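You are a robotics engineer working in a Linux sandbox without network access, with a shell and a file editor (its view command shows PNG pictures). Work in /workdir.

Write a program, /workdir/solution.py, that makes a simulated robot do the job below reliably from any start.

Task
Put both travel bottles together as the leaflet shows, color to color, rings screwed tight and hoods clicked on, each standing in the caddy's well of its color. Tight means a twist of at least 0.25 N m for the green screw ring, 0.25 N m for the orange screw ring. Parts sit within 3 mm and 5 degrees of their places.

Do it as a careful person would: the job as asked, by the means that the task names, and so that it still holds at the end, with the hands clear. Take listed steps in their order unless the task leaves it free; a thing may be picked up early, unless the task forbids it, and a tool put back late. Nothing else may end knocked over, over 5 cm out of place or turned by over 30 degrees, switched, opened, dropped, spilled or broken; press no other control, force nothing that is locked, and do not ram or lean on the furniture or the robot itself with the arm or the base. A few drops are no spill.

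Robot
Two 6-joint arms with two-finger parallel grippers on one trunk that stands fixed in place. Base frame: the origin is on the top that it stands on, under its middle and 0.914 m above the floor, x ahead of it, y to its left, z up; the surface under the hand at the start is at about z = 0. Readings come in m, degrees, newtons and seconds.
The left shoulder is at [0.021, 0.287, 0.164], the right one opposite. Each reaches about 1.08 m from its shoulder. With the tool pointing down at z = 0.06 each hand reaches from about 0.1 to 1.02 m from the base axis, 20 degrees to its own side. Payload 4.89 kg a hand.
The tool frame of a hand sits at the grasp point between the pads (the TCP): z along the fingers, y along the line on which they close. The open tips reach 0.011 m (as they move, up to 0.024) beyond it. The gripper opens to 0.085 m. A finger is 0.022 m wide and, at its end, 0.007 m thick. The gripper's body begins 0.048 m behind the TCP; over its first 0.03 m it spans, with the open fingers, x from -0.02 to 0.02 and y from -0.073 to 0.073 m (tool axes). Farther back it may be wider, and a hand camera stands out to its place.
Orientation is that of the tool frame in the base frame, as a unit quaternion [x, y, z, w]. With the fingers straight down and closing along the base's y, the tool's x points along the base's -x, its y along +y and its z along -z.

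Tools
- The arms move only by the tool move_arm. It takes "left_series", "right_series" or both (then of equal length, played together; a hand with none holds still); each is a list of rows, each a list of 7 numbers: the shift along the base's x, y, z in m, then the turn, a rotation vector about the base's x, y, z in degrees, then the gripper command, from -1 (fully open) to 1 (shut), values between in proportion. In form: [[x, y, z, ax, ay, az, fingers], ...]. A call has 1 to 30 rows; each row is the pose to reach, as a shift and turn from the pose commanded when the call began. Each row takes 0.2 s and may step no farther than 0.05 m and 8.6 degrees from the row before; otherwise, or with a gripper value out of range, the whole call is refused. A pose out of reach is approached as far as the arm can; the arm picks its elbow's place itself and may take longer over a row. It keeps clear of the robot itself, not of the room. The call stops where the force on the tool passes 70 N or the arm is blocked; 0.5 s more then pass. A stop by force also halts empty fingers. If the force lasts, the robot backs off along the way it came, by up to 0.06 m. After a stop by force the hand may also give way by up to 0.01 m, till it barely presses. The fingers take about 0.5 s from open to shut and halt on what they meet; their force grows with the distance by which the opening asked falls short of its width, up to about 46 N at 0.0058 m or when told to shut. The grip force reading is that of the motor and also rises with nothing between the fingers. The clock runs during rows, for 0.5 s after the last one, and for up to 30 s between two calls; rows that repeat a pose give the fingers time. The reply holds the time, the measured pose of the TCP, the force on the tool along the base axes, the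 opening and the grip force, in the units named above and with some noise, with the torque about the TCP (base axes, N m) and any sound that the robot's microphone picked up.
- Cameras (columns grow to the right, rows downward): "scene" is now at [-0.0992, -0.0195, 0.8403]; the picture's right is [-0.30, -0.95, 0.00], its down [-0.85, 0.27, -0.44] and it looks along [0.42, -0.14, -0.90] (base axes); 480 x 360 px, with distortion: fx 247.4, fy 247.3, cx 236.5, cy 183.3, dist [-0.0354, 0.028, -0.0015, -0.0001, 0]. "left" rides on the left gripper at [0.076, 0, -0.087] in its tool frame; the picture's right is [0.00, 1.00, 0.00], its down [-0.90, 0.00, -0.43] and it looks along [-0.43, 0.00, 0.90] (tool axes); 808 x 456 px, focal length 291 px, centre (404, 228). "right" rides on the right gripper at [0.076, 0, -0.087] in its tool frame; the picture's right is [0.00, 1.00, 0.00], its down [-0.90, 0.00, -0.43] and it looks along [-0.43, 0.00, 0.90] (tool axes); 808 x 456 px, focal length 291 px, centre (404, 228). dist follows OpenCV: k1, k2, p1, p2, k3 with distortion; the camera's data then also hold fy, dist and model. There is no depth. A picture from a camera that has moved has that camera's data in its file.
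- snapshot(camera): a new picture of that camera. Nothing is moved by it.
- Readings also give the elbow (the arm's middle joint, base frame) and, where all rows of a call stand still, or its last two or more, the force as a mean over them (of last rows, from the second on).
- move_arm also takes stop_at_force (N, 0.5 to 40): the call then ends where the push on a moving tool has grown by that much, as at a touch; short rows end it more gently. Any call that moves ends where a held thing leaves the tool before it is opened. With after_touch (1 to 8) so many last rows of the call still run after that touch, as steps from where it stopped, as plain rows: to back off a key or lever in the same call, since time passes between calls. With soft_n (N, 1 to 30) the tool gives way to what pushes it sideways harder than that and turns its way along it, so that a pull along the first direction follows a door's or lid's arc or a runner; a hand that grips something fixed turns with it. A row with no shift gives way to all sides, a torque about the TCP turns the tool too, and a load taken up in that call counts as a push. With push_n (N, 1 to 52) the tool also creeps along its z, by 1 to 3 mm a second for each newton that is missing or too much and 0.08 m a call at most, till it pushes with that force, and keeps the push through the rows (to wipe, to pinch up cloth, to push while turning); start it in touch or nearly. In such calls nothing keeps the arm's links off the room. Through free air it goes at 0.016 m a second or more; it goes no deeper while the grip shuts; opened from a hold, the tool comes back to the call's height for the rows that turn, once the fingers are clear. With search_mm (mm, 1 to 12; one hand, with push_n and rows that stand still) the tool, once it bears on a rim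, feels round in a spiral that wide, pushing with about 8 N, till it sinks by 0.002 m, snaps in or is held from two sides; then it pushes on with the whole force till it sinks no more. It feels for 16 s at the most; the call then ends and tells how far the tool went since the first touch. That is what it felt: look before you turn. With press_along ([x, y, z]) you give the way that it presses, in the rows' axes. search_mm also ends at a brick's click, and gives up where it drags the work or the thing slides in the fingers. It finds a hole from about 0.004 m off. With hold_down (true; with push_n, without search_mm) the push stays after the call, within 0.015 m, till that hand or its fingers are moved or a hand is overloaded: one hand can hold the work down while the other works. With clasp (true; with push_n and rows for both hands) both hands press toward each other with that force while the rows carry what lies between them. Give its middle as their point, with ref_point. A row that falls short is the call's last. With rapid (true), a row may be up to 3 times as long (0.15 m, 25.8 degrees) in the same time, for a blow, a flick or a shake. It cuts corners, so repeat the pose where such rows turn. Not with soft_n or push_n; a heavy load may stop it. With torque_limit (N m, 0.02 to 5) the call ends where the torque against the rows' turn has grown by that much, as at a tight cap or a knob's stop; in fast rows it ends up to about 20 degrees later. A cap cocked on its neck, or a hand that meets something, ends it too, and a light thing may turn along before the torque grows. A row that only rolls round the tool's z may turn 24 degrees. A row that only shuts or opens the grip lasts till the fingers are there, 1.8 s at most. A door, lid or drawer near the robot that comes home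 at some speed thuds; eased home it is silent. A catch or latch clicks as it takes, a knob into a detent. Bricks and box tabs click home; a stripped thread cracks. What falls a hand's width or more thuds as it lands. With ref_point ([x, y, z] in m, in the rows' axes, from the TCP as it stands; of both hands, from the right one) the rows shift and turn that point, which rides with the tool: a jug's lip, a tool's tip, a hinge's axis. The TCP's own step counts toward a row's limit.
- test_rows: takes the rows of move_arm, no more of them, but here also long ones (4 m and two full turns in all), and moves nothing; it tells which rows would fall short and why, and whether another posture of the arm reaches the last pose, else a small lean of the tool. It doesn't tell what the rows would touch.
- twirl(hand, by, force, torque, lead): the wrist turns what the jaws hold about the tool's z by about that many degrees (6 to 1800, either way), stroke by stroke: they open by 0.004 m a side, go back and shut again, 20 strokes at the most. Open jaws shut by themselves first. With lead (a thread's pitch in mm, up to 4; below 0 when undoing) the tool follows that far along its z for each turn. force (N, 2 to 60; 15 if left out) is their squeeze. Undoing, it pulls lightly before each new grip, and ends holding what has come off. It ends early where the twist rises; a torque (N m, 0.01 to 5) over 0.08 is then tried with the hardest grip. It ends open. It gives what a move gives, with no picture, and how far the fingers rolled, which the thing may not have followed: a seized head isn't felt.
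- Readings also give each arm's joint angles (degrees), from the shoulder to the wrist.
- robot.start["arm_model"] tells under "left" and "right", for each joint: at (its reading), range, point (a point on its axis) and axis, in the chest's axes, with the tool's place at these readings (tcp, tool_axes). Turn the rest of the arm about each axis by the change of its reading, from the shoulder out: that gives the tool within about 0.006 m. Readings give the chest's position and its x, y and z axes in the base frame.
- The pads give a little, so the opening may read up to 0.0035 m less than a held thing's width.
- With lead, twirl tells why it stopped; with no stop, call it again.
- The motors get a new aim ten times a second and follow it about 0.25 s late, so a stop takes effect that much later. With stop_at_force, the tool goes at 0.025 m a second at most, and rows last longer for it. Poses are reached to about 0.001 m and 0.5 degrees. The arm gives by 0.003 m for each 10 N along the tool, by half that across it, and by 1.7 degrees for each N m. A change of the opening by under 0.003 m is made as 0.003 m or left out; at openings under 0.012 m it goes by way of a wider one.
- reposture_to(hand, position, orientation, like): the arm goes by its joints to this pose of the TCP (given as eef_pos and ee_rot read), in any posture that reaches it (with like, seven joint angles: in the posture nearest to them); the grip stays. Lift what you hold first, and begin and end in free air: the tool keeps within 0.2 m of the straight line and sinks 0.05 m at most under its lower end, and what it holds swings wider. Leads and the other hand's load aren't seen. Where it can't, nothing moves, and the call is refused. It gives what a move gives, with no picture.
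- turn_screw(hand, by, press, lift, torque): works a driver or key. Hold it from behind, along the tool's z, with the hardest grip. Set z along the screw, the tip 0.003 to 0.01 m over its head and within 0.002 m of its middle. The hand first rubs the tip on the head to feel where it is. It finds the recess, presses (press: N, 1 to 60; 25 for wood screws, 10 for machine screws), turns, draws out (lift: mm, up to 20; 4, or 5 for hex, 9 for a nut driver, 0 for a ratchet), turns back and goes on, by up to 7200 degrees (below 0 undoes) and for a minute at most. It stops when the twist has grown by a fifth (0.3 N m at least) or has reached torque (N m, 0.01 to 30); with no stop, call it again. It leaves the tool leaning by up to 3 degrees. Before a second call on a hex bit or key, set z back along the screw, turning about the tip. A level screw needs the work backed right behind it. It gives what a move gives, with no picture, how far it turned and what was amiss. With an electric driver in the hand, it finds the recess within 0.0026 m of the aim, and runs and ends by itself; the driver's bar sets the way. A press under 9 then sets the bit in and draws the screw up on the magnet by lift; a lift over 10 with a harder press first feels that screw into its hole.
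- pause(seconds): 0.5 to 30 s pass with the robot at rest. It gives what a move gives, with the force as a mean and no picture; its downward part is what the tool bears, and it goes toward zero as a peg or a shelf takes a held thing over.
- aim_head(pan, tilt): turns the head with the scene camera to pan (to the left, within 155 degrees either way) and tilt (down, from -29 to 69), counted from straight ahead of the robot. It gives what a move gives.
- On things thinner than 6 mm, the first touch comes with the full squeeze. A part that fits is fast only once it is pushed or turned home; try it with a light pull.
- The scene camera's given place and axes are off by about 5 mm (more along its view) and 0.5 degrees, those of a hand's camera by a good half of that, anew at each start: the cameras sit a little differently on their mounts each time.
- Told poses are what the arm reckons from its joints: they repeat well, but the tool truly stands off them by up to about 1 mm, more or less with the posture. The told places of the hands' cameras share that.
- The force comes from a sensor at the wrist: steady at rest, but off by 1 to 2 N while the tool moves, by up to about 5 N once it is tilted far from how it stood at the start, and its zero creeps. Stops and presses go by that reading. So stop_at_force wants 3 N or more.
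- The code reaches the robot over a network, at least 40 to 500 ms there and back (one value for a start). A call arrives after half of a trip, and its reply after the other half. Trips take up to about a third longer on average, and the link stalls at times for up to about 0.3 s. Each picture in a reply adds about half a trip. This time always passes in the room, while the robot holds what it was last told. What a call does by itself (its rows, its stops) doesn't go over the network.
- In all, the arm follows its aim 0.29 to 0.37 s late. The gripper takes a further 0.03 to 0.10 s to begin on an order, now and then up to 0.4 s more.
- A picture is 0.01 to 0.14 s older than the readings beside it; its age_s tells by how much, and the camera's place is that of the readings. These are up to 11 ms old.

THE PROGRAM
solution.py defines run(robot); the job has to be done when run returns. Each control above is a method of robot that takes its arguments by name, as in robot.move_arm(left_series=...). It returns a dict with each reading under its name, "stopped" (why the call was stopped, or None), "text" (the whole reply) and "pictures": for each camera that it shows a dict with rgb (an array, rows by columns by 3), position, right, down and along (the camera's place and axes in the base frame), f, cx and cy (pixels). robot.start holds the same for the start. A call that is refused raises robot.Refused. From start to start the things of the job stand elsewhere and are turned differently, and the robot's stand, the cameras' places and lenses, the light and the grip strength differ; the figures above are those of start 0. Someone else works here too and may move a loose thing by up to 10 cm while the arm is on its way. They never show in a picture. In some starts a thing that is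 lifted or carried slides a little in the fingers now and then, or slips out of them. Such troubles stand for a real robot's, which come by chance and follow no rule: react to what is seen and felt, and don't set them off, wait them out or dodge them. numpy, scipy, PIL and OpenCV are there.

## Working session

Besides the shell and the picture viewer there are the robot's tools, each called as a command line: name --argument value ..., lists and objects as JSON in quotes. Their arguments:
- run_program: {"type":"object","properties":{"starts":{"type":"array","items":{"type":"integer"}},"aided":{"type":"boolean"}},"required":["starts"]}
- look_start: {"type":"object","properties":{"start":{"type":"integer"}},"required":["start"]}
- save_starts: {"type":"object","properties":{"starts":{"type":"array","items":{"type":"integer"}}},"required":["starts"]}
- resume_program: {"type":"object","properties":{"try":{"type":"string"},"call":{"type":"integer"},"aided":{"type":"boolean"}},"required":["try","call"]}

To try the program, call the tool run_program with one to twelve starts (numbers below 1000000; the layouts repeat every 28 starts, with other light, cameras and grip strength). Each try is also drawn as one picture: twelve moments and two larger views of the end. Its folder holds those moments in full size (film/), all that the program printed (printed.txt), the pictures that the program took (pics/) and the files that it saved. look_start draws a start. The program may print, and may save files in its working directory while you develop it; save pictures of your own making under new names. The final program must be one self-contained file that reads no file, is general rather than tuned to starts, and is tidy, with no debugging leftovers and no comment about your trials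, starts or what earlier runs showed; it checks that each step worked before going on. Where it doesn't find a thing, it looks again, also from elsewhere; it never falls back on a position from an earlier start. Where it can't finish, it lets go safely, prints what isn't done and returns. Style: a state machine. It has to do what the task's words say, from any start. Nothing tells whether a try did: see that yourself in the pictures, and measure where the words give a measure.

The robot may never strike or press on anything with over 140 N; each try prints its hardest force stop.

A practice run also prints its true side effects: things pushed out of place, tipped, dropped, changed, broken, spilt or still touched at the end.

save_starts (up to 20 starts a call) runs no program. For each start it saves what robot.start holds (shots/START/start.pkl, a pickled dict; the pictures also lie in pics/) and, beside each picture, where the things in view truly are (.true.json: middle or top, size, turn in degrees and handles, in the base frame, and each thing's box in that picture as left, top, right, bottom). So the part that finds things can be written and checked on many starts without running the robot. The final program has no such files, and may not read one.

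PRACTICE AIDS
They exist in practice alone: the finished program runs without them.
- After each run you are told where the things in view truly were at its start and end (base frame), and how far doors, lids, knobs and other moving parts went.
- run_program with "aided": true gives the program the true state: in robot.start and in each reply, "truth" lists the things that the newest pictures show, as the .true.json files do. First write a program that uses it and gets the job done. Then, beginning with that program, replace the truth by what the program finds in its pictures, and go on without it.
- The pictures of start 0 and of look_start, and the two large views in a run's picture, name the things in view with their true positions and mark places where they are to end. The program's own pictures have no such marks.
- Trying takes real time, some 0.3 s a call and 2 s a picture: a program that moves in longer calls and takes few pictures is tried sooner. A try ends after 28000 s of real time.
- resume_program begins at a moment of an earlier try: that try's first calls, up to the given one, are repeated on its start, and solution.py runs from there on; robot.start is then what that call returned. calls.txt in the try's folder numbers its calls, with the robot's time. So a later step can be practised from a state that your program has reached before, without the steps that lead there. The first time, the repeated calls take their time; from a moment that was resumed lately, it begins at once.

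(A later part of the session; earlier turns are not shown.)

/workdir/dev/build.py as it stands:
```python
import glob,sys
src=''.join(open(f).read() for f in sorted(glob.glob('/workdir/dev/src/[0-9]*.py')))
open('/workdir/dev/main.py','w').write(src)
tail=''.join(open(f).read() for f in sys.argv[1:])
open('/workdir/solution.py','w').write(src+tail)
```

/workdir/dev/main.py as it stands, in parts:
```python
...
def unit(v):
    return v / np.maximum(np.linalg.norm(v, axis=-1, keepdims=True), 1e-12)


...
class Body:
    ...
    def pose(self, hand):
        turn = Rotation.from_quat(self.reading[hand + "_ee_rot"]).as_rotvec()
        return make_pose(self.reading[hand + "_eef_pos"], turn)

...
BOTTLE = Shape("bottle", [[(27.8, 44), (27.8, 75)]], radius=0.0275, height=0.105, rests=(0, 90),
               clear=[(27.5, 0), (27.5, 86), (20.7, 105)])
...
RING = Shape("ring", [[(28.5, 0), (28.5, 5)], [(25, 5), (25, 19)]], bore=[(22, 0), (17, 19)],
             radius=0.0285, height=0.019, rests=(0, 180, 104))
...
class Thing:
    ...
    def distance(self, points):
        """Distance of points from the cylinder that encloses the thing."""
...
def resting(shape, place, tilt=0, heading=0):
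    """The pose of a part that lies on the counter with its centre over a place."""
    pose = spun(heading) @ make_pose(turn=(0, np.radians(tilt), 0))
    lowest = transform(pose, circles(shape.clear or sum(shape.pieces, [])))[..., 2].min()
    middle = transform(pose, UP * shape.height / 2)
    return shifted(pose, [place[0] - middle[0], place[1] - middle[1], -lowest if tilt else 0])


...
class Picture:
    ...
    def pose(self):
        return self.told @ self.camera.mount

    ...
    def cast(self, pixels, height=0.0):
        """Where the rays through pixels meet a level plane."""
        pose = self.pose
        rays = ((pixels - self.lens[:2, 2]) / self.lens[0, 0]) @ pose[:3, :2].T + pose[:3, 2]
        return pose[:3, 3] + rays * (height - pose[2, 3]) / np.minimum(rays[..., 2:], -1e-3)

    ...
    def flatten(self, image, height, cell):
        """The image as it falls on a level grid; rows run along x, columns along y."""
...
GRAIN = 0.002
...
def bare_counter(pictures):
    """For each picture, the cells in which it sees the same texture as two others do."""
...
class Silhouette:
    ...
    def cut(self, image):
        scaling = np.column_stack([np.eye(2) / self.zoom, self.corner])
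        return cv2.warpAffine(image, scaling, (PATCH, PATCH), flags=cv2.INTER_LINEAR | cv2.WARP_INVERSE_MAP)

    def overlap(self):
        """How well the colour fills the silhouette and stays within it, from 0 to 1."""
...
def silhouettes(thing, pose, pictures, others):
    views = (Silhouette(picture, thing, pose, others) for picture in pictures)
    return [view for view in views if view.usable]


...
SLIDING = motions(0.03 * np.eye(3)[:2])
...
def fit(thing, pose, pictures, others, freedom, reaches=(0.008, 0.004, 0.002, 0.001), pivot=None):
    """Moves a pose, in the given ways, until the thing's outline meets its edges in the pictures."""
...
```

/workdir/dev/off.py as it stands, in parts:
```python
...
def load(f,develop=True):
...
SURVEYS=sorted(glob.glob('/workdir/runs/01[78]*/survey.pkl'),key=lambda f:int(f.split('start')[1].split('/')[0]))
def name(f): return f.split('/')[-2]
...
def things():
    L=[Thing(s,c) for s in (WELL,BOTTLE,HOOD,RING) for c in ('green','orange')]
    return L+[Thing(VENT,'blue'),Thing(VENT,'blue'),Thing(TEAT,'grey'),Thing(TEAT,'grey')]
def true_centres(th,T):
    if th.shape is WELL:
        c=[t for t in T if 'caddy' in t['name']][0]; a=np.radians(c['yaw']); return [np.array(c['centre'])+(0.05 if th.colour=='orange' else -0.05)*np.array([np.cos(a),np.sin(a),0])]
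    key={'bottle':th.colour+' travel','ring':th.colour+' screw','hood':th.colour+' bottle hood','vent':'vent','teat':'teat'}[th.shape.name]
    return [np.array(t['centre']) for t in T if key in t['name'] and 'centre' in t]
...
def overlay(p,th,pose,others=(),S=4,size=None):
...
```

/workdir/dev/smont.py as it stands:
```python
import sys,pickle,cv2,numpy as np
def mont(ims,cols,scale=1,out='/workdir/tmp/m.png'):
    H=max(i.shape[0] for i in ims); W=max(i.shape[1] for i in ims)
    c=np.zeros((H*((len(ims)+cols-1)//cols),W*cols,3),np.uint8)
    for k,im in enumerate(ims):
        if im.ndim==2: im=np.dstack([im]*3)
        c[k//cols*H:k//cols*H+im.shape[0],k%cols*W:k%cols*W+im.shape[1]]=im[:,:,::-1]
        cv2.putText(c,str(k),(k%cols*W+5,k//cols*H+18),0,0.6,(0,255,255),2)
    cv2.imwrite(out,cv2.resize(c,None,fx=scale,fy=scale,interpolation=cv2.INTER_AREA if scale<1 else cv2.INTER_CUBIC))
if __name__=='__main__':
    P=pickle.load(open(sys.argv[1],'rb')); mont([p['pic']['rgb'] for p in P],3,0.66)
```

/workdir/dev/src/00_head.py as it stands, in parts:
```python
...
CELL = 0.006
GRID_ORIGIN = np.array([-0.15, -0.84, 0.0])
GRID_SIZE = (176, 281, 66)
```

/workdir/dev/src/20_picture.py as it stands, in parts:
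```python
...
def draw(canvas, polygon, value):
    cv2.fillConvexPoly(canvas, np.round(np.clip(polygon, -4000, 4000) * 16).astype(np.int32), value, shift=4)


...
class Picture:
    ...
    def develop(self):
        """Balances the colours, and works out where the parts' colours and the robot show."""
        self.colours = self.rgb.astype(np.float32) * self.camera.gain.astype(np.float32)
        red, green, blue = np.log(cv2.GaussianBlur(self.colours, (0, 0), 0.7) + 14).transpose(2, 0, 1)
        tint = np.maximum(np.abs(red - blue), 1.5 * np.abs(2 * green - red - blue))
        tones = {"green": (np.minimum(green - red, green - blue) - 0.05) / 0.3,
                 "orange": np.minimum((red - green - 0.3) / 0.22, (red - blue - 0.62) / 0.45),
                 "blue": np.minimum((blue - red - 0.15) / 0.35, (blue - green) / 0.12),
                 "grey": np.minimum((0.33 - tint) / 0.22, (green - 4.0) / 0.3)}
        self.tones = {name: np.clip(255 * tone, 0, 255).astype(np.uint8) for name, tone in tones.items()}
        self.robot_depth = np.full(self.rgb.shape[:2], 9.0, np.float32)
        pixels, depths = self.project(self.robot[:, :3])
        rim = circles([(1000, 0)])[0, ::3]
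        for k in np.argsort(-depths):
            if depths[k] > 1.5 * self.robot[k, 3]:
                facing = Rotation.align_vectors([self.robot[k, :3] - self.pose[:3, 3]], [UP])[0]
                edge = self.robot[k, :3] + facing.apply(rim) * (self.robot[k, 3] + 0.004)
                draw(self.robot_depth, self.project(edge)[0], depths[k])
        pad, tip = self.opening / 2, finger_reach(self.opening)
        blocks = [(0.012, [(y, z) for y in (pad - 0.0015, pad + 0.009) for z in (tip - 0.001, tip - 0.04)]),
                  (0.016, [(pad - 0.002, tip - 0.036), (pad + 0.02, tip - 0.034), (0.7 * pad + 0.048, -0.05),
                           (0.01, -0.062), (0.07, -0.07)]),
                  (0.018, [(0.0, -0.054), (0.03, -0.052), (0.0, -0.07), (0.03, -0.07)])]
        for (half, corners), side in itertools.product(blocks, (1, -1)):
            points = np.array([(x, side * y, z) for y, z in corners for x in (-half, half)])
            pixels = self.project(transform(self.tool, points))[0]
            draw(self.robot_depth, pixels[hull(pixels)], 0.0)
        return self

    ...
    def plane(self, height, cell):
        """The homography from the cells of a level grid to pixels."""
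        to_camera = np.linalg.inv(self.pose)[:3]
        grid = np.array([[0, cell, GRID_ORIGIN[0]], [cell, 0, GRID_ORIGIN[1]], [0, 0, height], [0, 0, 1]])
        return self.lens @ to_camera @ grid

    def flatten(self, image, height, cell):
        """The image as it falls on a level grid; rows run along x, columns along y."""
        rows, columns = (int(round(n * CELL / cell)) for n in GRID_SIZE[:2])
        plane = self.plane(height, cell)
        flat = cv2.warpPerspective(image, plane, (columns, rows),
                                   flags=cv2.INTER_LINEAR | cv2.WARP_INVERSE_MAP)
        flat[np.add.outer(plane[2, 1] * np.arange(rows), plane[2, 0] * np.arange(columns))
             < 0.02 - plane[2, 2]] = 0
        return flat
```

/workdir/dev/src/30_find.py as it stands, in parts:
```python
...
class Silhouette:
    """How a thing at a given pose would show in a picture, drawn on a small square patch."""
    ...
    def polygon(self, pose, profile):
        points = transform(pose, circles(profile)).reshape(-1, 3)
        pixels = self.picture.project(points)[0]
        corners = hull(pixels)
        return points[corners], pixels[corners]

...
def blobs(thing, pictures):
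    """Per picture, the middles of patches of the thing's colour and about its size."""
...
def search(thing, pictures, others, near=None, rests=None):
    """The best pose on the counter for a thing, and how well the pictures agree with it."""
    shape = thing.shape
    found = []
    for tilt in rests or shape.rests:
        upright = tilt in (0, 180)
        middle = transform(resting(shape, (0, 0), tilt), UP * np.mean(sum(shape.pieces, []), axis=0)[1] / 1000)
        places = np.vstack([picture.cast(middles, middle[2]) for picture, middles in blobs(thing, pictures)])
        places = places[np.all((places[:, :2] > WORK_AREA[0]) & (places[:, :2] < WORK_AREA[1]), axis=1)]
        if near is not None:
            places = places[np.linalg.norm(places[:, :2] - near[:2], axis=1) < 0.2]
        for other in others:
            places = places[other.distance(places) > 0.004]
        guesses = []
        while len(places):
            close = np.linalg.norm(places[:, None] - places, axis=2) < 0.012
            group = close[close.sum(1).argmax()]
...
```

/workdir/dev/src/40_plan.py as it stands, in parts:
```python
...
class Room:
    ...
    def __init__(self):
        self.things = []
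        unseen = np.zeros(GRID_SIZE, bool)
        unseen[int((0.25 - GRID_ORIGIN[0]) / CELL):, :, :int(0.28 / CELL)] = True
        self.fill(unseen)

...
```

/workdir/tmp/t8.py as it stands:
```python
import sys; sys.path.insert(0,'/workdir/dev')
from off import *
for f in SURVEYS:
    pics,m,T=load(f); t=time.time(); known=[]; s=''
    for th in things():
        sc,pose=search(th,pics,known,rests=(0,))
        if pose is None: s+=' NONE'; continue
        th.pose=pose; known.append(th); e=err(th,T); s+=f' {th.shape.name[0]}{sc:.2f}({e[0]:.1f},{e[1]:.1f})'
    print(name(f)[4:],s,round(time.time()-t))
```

```bash
cd /workdir; python3 - <<'E'
s=open('dev/src/30_find.py').read()
s=s.replace('''        places = np.vstack([picture.cast(middles, middle[2]) for picture, middles in blobs(thing, pictures)])
''','''        places = [picture.cast(middles, middle[2]) for picture, middles in blobs(thing, pictures)]
        if shape.clear and upright:
            # Only the near side of the band shows.
            places = [spots + 0.02 * unit((spots - picture.pose[:3, 3]) * [1, 1, 0])
                      for spots, picture in zip(places, pictures)]
        places = np.vstack(places)
''')
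open('dev/src/30_find.py','w').write(s)
E
python3 dev/build.py dev/tail_survey.py; sed -i 's/if pose is None: s+=.*/if sc<0.65: s+=f" NONE{sc:.2f}"; continue/; s/,rests=(0,))/)/' tmp/t8.py; sed -i "s/{e\[1\]:.1f})'/{e[1]:.1f})'+(f'T{th.tilt:.0f}' if th.tilt>1 else '')/" tmp/t8.py; python3 tmp/t8.py
```

```text
start0  w0.94(-0.1,0.1) w0.95(0.1,-0.2) b0.89(0.9,1.4) b0.92(0.4,0.4) h0.99(0.1,0.4) h0.97(-0.2,0.3) r0.90(-0.2,0.0) r0.92(-0.3,0.4) v0.93(-0.3,0.5) v0.89(-0.4,0.5) t0.99(-0.2,0.6) t0.92(0.1,-0.6) 12
start1  w0.93(-0.4,0.9) w0.89(-0.1,0.5) b0.86(0.1,0.9) b0.91(0.6,-0.6) h0.99(-1.4,-0.2) h0.91(-0.7,-0.3) r0.90(-0.8,0.2) r0.87(0.1,0.2) v0.95(-0.5,1.1) v0.94(0.1,0.8) t0.98(-0.8,0.6) t0.98(-0.4,0.7) 10
start3  w0.94(-1.1,-1.1) w0.90(-0.6,-1.2) b0.91(-0.5,-0.9) b0.91(-0.9,-0.8) h0.98(-0.8,-1.3) h0.96(-1.1,-1.0) r0.90(-0.7,-0.6) r0.90(-0.8,-0.5) v0.95(-0.2,-0.4) v0.94(-1.0,-0.4) t0.99(-1.2,-1.0) t0.98(-1.6,0.1) 11
start4  w0.95(-0.4,0.1) w0.92(-0.4,0.3) b0.89(-0.5,1.0) b0.88(1.0,0.5) h0.99(-0.7,1.0) h0.97(-0.7,1.0) r0.90(-1.2,1.7) r0.92(-1.0,0.8) v0.96(-0.4,0.5) v0.94(-0.9,1.1) t0.96(-1.1,0.4) t0.87(-1.1,1.7) 11
start5  w0.97(0.7,-1.4) w0.93(0.1,-0.7) b0.87(1.3,-1.1) b0.90(0.8,-1.8) h0.98(-0.0,-1.2) h0.96(0.6,-1.7) r0.90(-0.2,-0.9) r0.93(0.1,-1.2) v0.96(0.2,-1.3) v0.95(0.5,-1.1) t0.98(0.5,-0.6) t0.93(0.0,-2.0) 11
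start6  w0.96(0.7,0.1) w0.93(0.6,-0.1) b0.86(-0.2,-0.9) b0.92(0.8,-2.1) h0.99(0.7,0.4) h0.97(-0.0,0.0) r0.92(0.8,-0.0) r0.93(0.1,-0.3) v0.94(-0.6,0.2) v0.93(0.2,-0.4) t0.99(0.2,-0.9) t0.96(0.7,-0.2) 9
start7  w0.96(-0.8,0.3) w0.93(-0.1,0.1) b0.80(-0.0,0.7) b0.86(-0.0,-0.0) h0.98(-0.9,0.0) h0.96(-0.2,0.5) r0.94(0.5,-0.0) r0.85(-0.6,0.2) v0.94(-0.3,0.4) v0.90(-0.6,2.3) t0.99(-0.3,0.1) t0.98(-1.5,1.0) 10
start8  w0.95(0.6,-0.7) w0.87(1.0,-0.8) b0.82(1.3,0.4) b0.89(1.2,-0.6) h0.96(0.6,-1.2) h0.97(0.8,-0.9) r0.89(0.5,-0.6) r0.91(0.6,-1.0) v0.93(0.5,-0.6) v0.89(0.3,-0.2) t0.90(1.0,-0.8) t0.97(-0.2,0.1) 9
start11  w0.95(-0.2,-1.1) w0.83(0.3,-0.4) b0.89(1.2,-0.3) b0.88(0.5,-0.6) h0.99(-0.6,-0.5) h0.93(-0.1,-0.6) r0.89(0.6,-0.5) r0.89(0.2,0.3) v0.95(0.1,-0.3) v0.92(-0.4,0.1) t0.99(0.6,-0.3) t0.98(0.4,-0.1) 9
start19  w0.96(-0.5,1.1) w0.81(-0.6,0.9) b0.84(1.0,1.6) b0.88(0.6,0.9) h0.98(-0.4,1.2) h0.89(-0.7,0.8) r0.88(-0.4,1.3) r0.90(-0.3,1.1) v0.94(0.2,2.0) v0.87(-1.0,2.8)T79 t0.99(-0.2,1.0) t0.99(0.1,1.8) 9
start21  w0.96(1.1,-0.9) w0.88(1.2,-0.4) b0.74(0.9,0.5) b0.89(1.4,-2.2) h0.97(0.8,-1.0) h0.96(0.9,-0.3) r0.89(1.0,-0.9) r0.92(1.0,-0.6) v0.92(1.3,-0.0) v0.91(0.4,0.0) t0.97(0.8,0.2) t0.97(0.8,-0.1) 9
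start25  w0.96(0.5,0.6) w0.80(0.3,0.1) b0.75(-0.7,-0.1) b0.84(0.7,-1.0) h0.97(-0.4,0.4) h0.97(-1.7,-0.3) r0.86(-0.4,-0.7) r0.67(0.7,-3.7)T180 v0.94(-0.4,0.5) v0.92(-1.1,-0.2) t0.99(-1.2,-0.2) t0.98(-0.7,0.1) 9
start26  w0.96(1.3,0.6) w0.93(1.1,0.5) b0.89(1.4,-0.1) b0.95(2.6,-0.4) h0.99(1.3,0.8) h0.97(1.3,0.2) r0.95(1.5,0.8) r0.89(1.2,1.0) v0.96(0.7,0.2) v0.95(0.8,1.1) t1.00(1.5,0.1) t0.99(0.9,0.3) 9
```

```bash
cd /workdir; cat > tmp/t9.py <<'E'
import sys; sys.path.insert(0,'/workdir/dev')
from off import *
ims=[]
pics,m,T=load(SURVEYS[11]); th=Thing(RING,'orange'); pose=resting(RING,true_centres(th,T)[0]); pose=fit(th,pose,pics,[],SLIDING)
V=silhouettes(th,pose,pics,[]); print(len(V),[round(v.overlap(),2) for v in V]); ims+=[overlay(v.picture,th,pose,S=3) for v in V[:5]]
while len(ims)<5: ims.append(ims[0]*0)
pics,m,T=load(SURVEYS[2])
for th in things()[1::2]:
    pose=resting(th.shape,true_centres(th,T)[0]); pose=fit(th,pose,pics,[],SLIDING)
    V=sorted(silhouettes(th,pose,pics,[]),key=lambda v:v.depth); V=[v for v in V if v.overlap()>0.5]
    ims+=[overlay(V[int(k)].picture,th,pose,S=3) for k in np.linspace(0,len(V)-1,5)]
mont(ims,5,1)
E
python3 tmp/t9.py
```

```text
8 [np.float64(0.44), np.float64(0.47), np.float64(0.82), np.float64(0.63), np.float64(0.52), np.float64(0.51), np.float64(0.86), np.float64(0.58)]
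```

View /workdir/tmp/m.png

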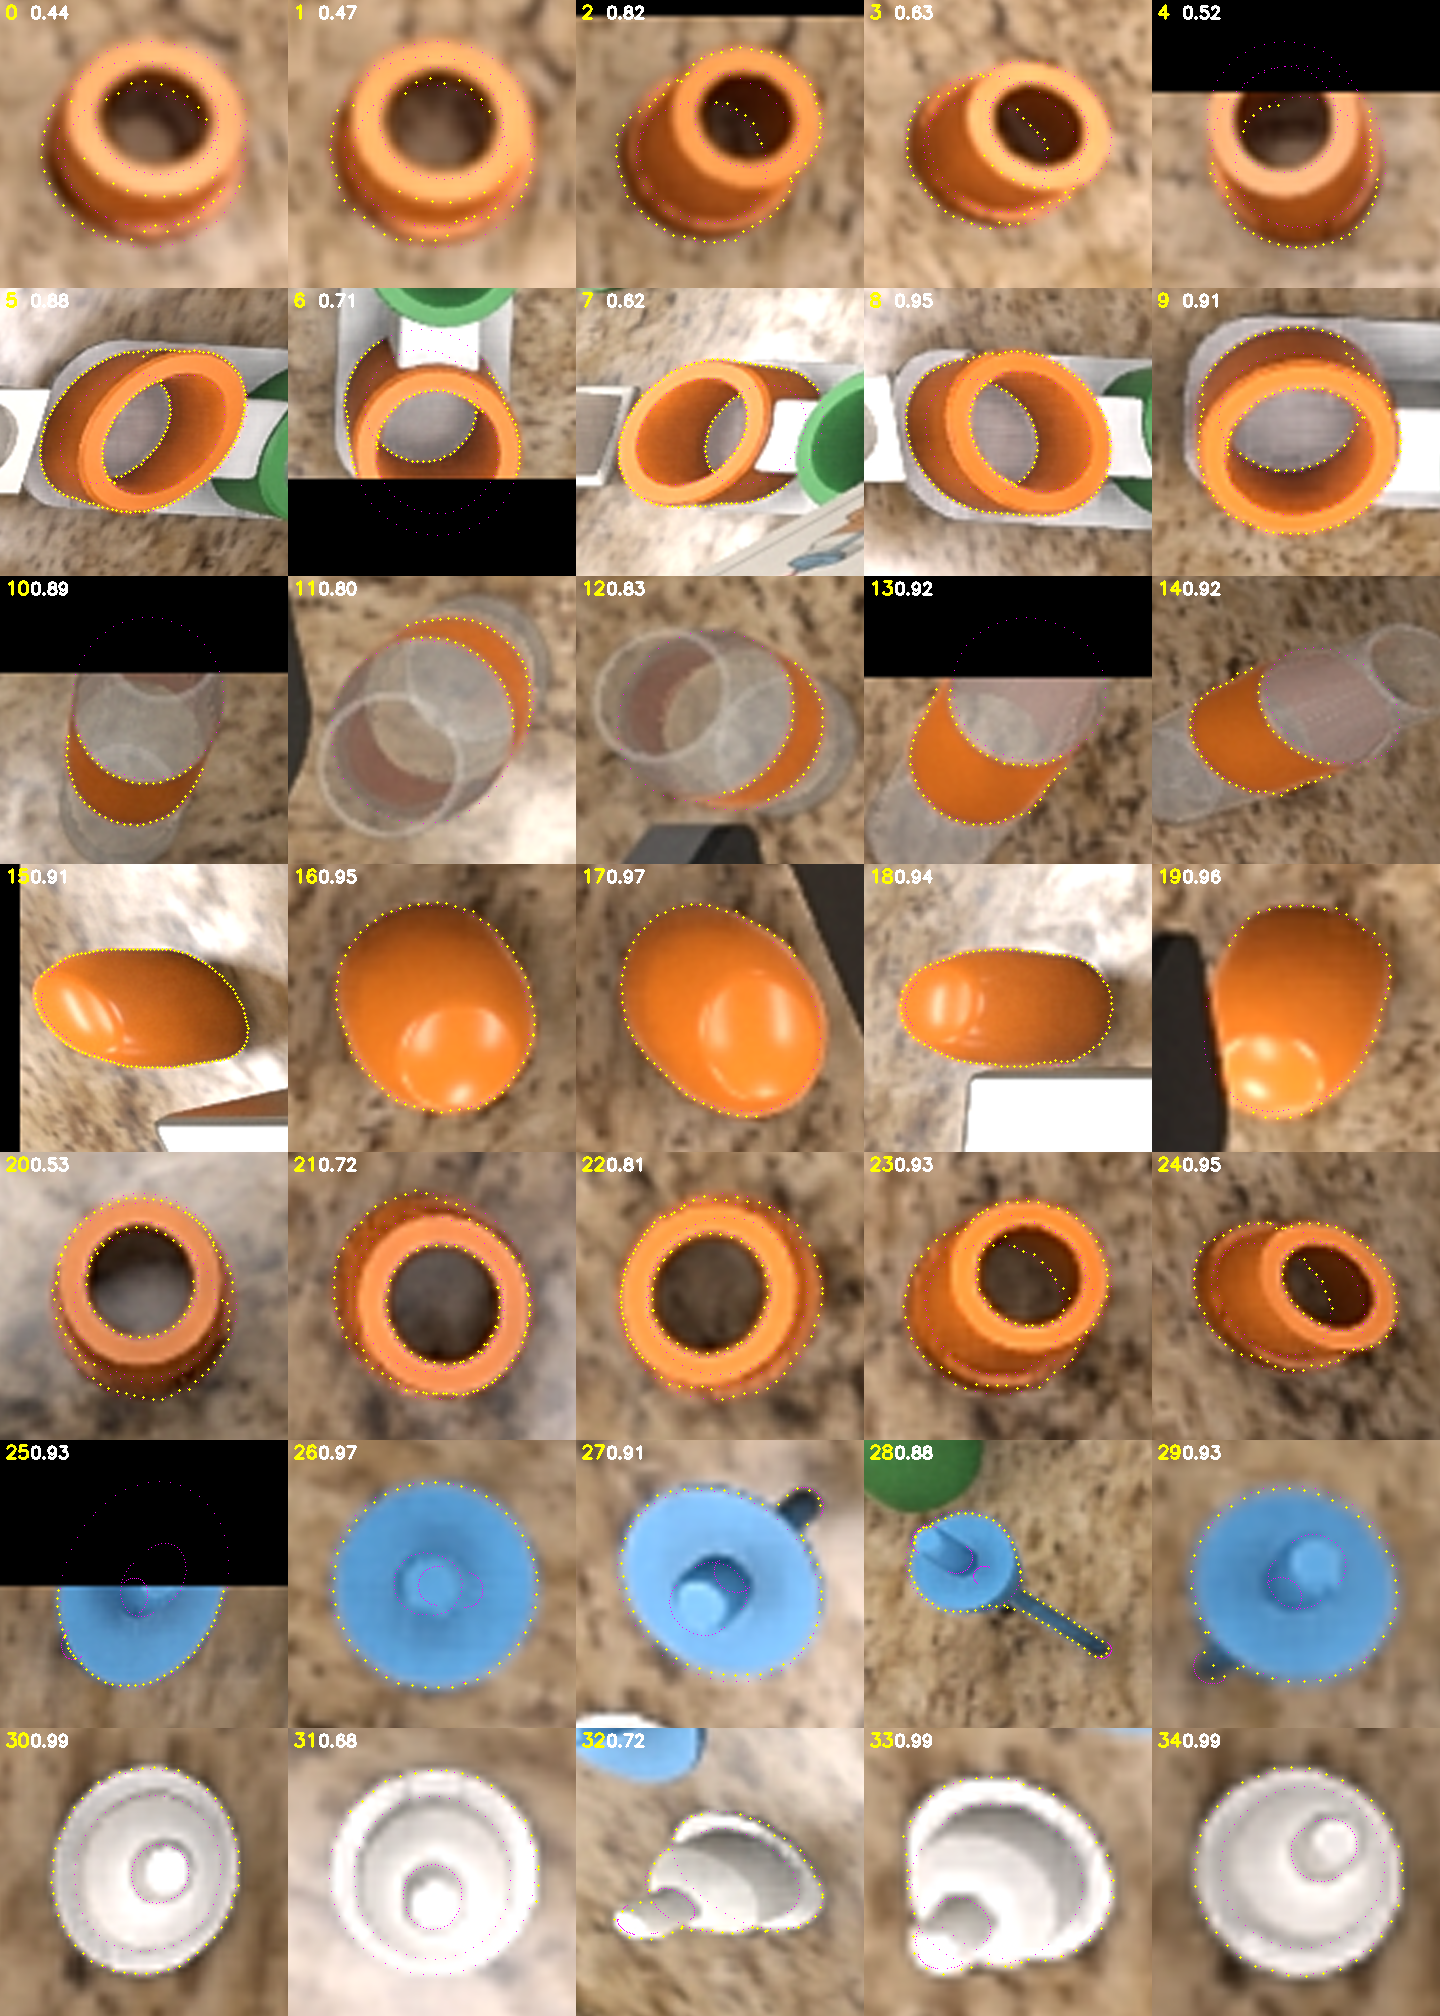

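```bash
cd /workdir; cat > tmp/t10.py <<'E'
import sys; sys.path.insert(0,'/workdir/dev')
from off import *
O=[];G=[];GR=[];TE=[]
rng=np.random.default_rng(0)
for f in SURVEYS:
    pics,m,T=load(f); B=bare_counter(pics)
    for p,b in zip(pics,B):
        c=p.flatten(cv2.GaussianBlur(p.colours,(0,0),0.7),0,GRAIN)[cv2.erode(b,np.ones((13,13)))>0]
        if len(c): G.append(c[rng.integers(0,len(c),600)])
    for th in things():
        if th.colour=='blue' or th.shape is BOTTLE: continue
        cs=true_centres(th,T)
        pose=resting(th.shape,cs[0])
        for v in silhouettes(th,pose,pics,[]):
            if v.overlap()<0.4: continue
            core=(cv2.erode(v.mask.astype(np.uint8),np.ones((int(4*v.zoom)|1,)*2))>0)&v.visible&(v.cut(np.ones(v.tone.shape,np.float32))>0.99)
            c=v.cut(cv2.GaussianBlur(v.picture.colours,(0,0),0.7))[core]
            if len(c): {'orange':O,'green':GR,'grey':TE}[th.colour].append(c[rng.integers(0,len(c),200)])
O,G,GR,TE=map(np.vstack,(O,G,GR,TE)); pickle.dump((O,G,GR,TE),open('tmp/cols.pkl','wb'))
def plot(fx,fy):
    im=np.zeros((500,500,3))
    for c,k in ((O,(1,0,0)),(G,(0,0.5,1)),(GR,(0,1,0)),(TE,(1,1,0))):
        h=np.histogram2d(fy(c),fx(c),bins=125,range=[[-50,200],[0,300]])[0]; im+=cv2.resize(np.log1p(h)/6,(500,500),interpolation=0)[...,None]*k
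    im=(np.clip(im[::-1],0,1)*255).astype(np.uint8).copy()
    for v in range(0,300,50): im[:,int(v*500/300)]=90; im[min(499,v*2)]=90
    return im
mont([plot(lambda c:c[:,0],lambda c:c[:,0]-c[:,2]),plot(lambda c:c[:,0],lambda c:c[:,0]-c[:,1]),plot(lambda c:c[:,1],lambda c:c[:,1]-c[:,0])],3)
E
python3 tmp/t10.py
```

```text
(no output)
```

View /workdir/tmp/m.png

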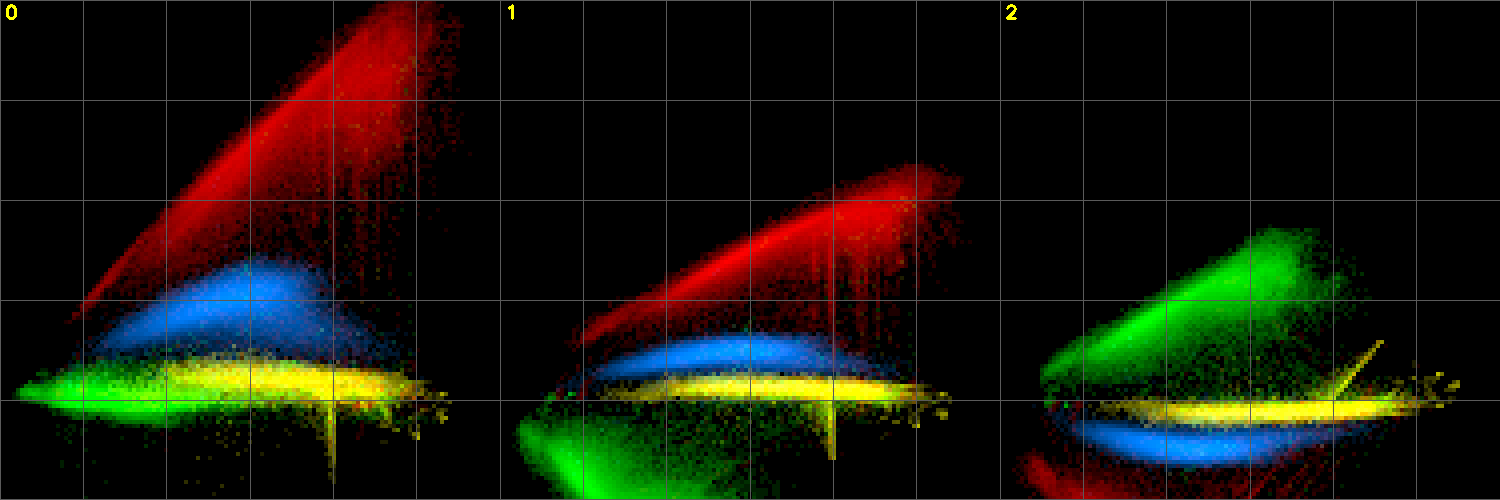

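```bash
cd /workdir; python3 - <<'E'
s=open('dev/src/20_picture.py').read()
a=s.index('        self.colours = '); b=s.index('        self.tones = ')
s=s[:a]+'''        gain = self.camera.gain
        self.colours = np.minimum(self.rgb * gain, 255 * gain.min()).astype(np.float32)
        smooth = cv2.GaussianBlur(self.colours, (0, 0), 0.7)
        light = smooth.max(2)
        red, green, blue = (smooth / (np.minimum(light, 125)[..., None] + 10)).transpose(2, 0, 1)
        tint = np.maximum(np.abs(red - blue), 1.3 * np.abs(2 * green - red - blue))
        tones = {"green": (np.minimum(green - red, green - blue) - 0.08) / 0.22,
                 "orange": np.minimum((red - green - 0.25) / 0.15, (red - blue - 0.5) / 0.27),
                 "blue": np.minimum((blue - red - 0.15) / 0.25, (blue - green) / 0.1),
                 "grey": np.minimum((0.31 - tint) / 0.16, (light - 38) / 16)}
'''+s[b:]
a=s.index('    def flatten')
s=s[:a]+'''    def depths(self, height, cell):
        """How far in front of the camera the cells of a level grid lie."""
        rows, columns = (np.arange(round(n * CELL / cell), dtype=np.float32) for n in GRID_SIZE[:2])
        per_column, per_row, first = self.plane(height, cell)[2].astype(np.float32)
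        return np.add.outer(per_row * rows, per_column * columns) + first

    def flatten(self, image, height, cell):
        """The image as it falls on a level grid; rows run along x, columns along y."""
        depths = self.depths(height, cell)
        flat = cv2.warpPerspective(image, self.plane(height, cell), depths.shape[::-1],
                                   flags=cv2.INTER_LINEAR | cv2.WARP_INVERSE_MAP)
        flat[depths < 0.02] = 0
        return flat


'''
open('dev/src/20_picture.py','w').write(s)
s=open('dev/src/30_find.py').read()
s+='''def carve(pictures, counter, things):
    """The cells up to CEILING that no picture looks through, to the counter or to a known thing."""
    layers = int(CEILING / CELL)
    free, hidden = np.zeros((2, *GRID_SIZE[:2], layers), np.uint8)
    for picture, bare in zip(pictures, counter):
        sight = 9.0 * cv2.warpPerspective(bare, picture.plane(0.0, GRAIN), picture.size).astype(np.float32)
        sight[picture.cast(np.dstack(np.meshgrid(*map(np.arange, picture.size))))[..., 0] < GRID_ORIGIN[0]] = 0
        for thing in things:
            view = Silhouette(picture, thing, thing.pose, [other for other in things if other is not thing])
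            if view.usable and view.overlap() > 0.65:
                wider = 1000 * thing.shape.radius + 7
                _, pixels = view.polygon(thing.pose, [(wider, -3), (wider, 1000 * thing.shape.height + 3)])
                patch = np.zeros_like(sight)
                draw(patch, pixels, view.depth + thing.shape.radius)
                sight = np.maximum(sight, patch)
        sight[picture.robot_depth == 0] = 0
        for layer in range(layers):
            depths = picture.depths(layer * CELL, CELL)
            free[..., layer] += picture.flatten(sight, layer * CELL, CELL) > np.abs(depths)
            hidden[..., layer] += picture.flatten(picture.robot_depth, layer * CELL, CELL) > 8
    solid = np.zeros(GRID_SIZE, bool)
    solid[..., :layers] = (free == 0) & (hidden >= 2)
    cells = np.argwhere(solid)
    points = GRID_ORIGIN + CELL * cells
    explained = points[:, 0] < 0.12
    for thing in things:
        explained |= thing.distance(points) < 0.008
    solid[tuple(cells[explained].T)] = False
    return ndimage.binary_opening(solid, np.ones((2, 2, 2)))


'''
open('dev/src/30_find.py','w').write(s)
s=open('dev/src/00_head.py').read()
s=s.replace('GRID_SIZE = (176, 281, 66)\n','GRID_SIZE = (176, 281, 56)\nCEILING = 0.28\n')
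open('dev/src/00_head.py','w').write(s)
s=open('dev/src/40_plan.py').read()
s=s.replace('int(0.28 / CELL)','int(CEILING / CELL)')
open('dev/src/40_plan.py','w').write(s)
E
python3 dev/build.py dev/tail_survey.py; cat > tmp/t11.py <<'E'
import sys; sys.path.insert(0,'/workdir/dev')
from off import *
ims=[]
for f in SURVEYS[:12]:
    pics,m,T=load(f); known=[]; s=''
    for th in things():
        sc,pose=search(th,pics,known,rests=(0,))
        if sc<0.65: sc,pose=search(th,pics,known)
        th.pose=pose; known.append(th); s+=f' {sc:.2f}'
    t=time.time(); solid=carve(pics,bare_counter(pics),known); print(name(f),s,time.time()-t)
    H=(solid*np.arange(GRID_SIZE[2])).max(2)*CELL; im=cv2.applyColorMap((H/0.28*255).astype(np.uint8),cv2.COLORMAP_TURBO)[:,:,::-1].copy(); im[~solid.any(2)]=0
    im=cv2.resize(im,None,fx=2,fy=2,interpolation=0)
    for th in known: cv2.circle(im,tuple(((th.centre-GRID_ORIGIN)[1::-1]/CELL*2).astype(int).tolist()),int(th.shape.radius/CELL*2),(255,255,255),1)
    for t in T:
        if any(w in t['name'] for w in('leaflet','drying','pothos','sealed')):
            b=cv2.boxPoints(((t['centre'][0]*1000,t['centre'][1]*1000),(t['size'][0]*1000,t['size'][1]*1000),t['yaw']))/1000
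            cv2.polylines(im,[((b-GRID_ORIGIN[:2])[:,::-1]/CELL*2).astype(np.int32)],True,(255,0,255),1)
    ims.append(im)
mont(ims,3,1)
E
python3 tmp/t11.py
```

```text
017_start0  0.95 0.97 0.88 0.96 0.99 0.98 0.90 0.94 0.94 0.92 0.99 0.95 2.0705857276916504
018_start1  0.93 0.93 0.86 0.95 0.99 0.98 0.90 0.93 0.96 0.96 0.97 0.97 2.1147985458374023
018_start3  0.95 0.93 0.91 0.93 0.98 0.98 0.91 0.92 0.96 0.96 0.98 0.97 1.9478769302368164
018_start4  0.96 0.95 0.89 0.94 0.99 0.98 0.90 0.93 0.97 0.96 0.96 0.84 2.000465154647827
018_start5  0.97 0.95 0.87 0.94 0.98 0.97 0.90 0.93 0.97 0.97 0.96 0.95 2.0151162147521973
018_start6  0.96 0.96 0.86 0.96 0.99 0.99 0.92 0.93 0.96 0.94 0.99 0.97 2.364697217941284
018_start7  0.96 0.96 0.79 0.90 0.98 0.98 0.94 0.90 0.96 0.94 0.98 0.96 2.5281710624694824
018_start8  0.95 0.92 0.81 0.94 0.96 0.98 0.89 0.92 0.95 0.92 0.96 0.92 2.7564287185668945
018_start11  0.96 0.96 0.88 0.94 0.99 0.97 0.90 0.95 0.97 0.94 0.99 0.99 2.783574342727661
018_start19  0.96 0.92 0.84 0.91 0.98 0.97 0.88 0.93 0.95 0.88 0.98 0.98 2.1899912357330322
018_start21  0.96 0.90 0.73 0.92 0.96 0.98 0.89 0.93 0.95 0.93 0.96 0.95 2.341287851333618
018_start25  0.97 0.89 0.75 0.90 0.97 0.98 0.86 0.92 0.95 0.94 0.97 0.97 2.1939895153045654
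```

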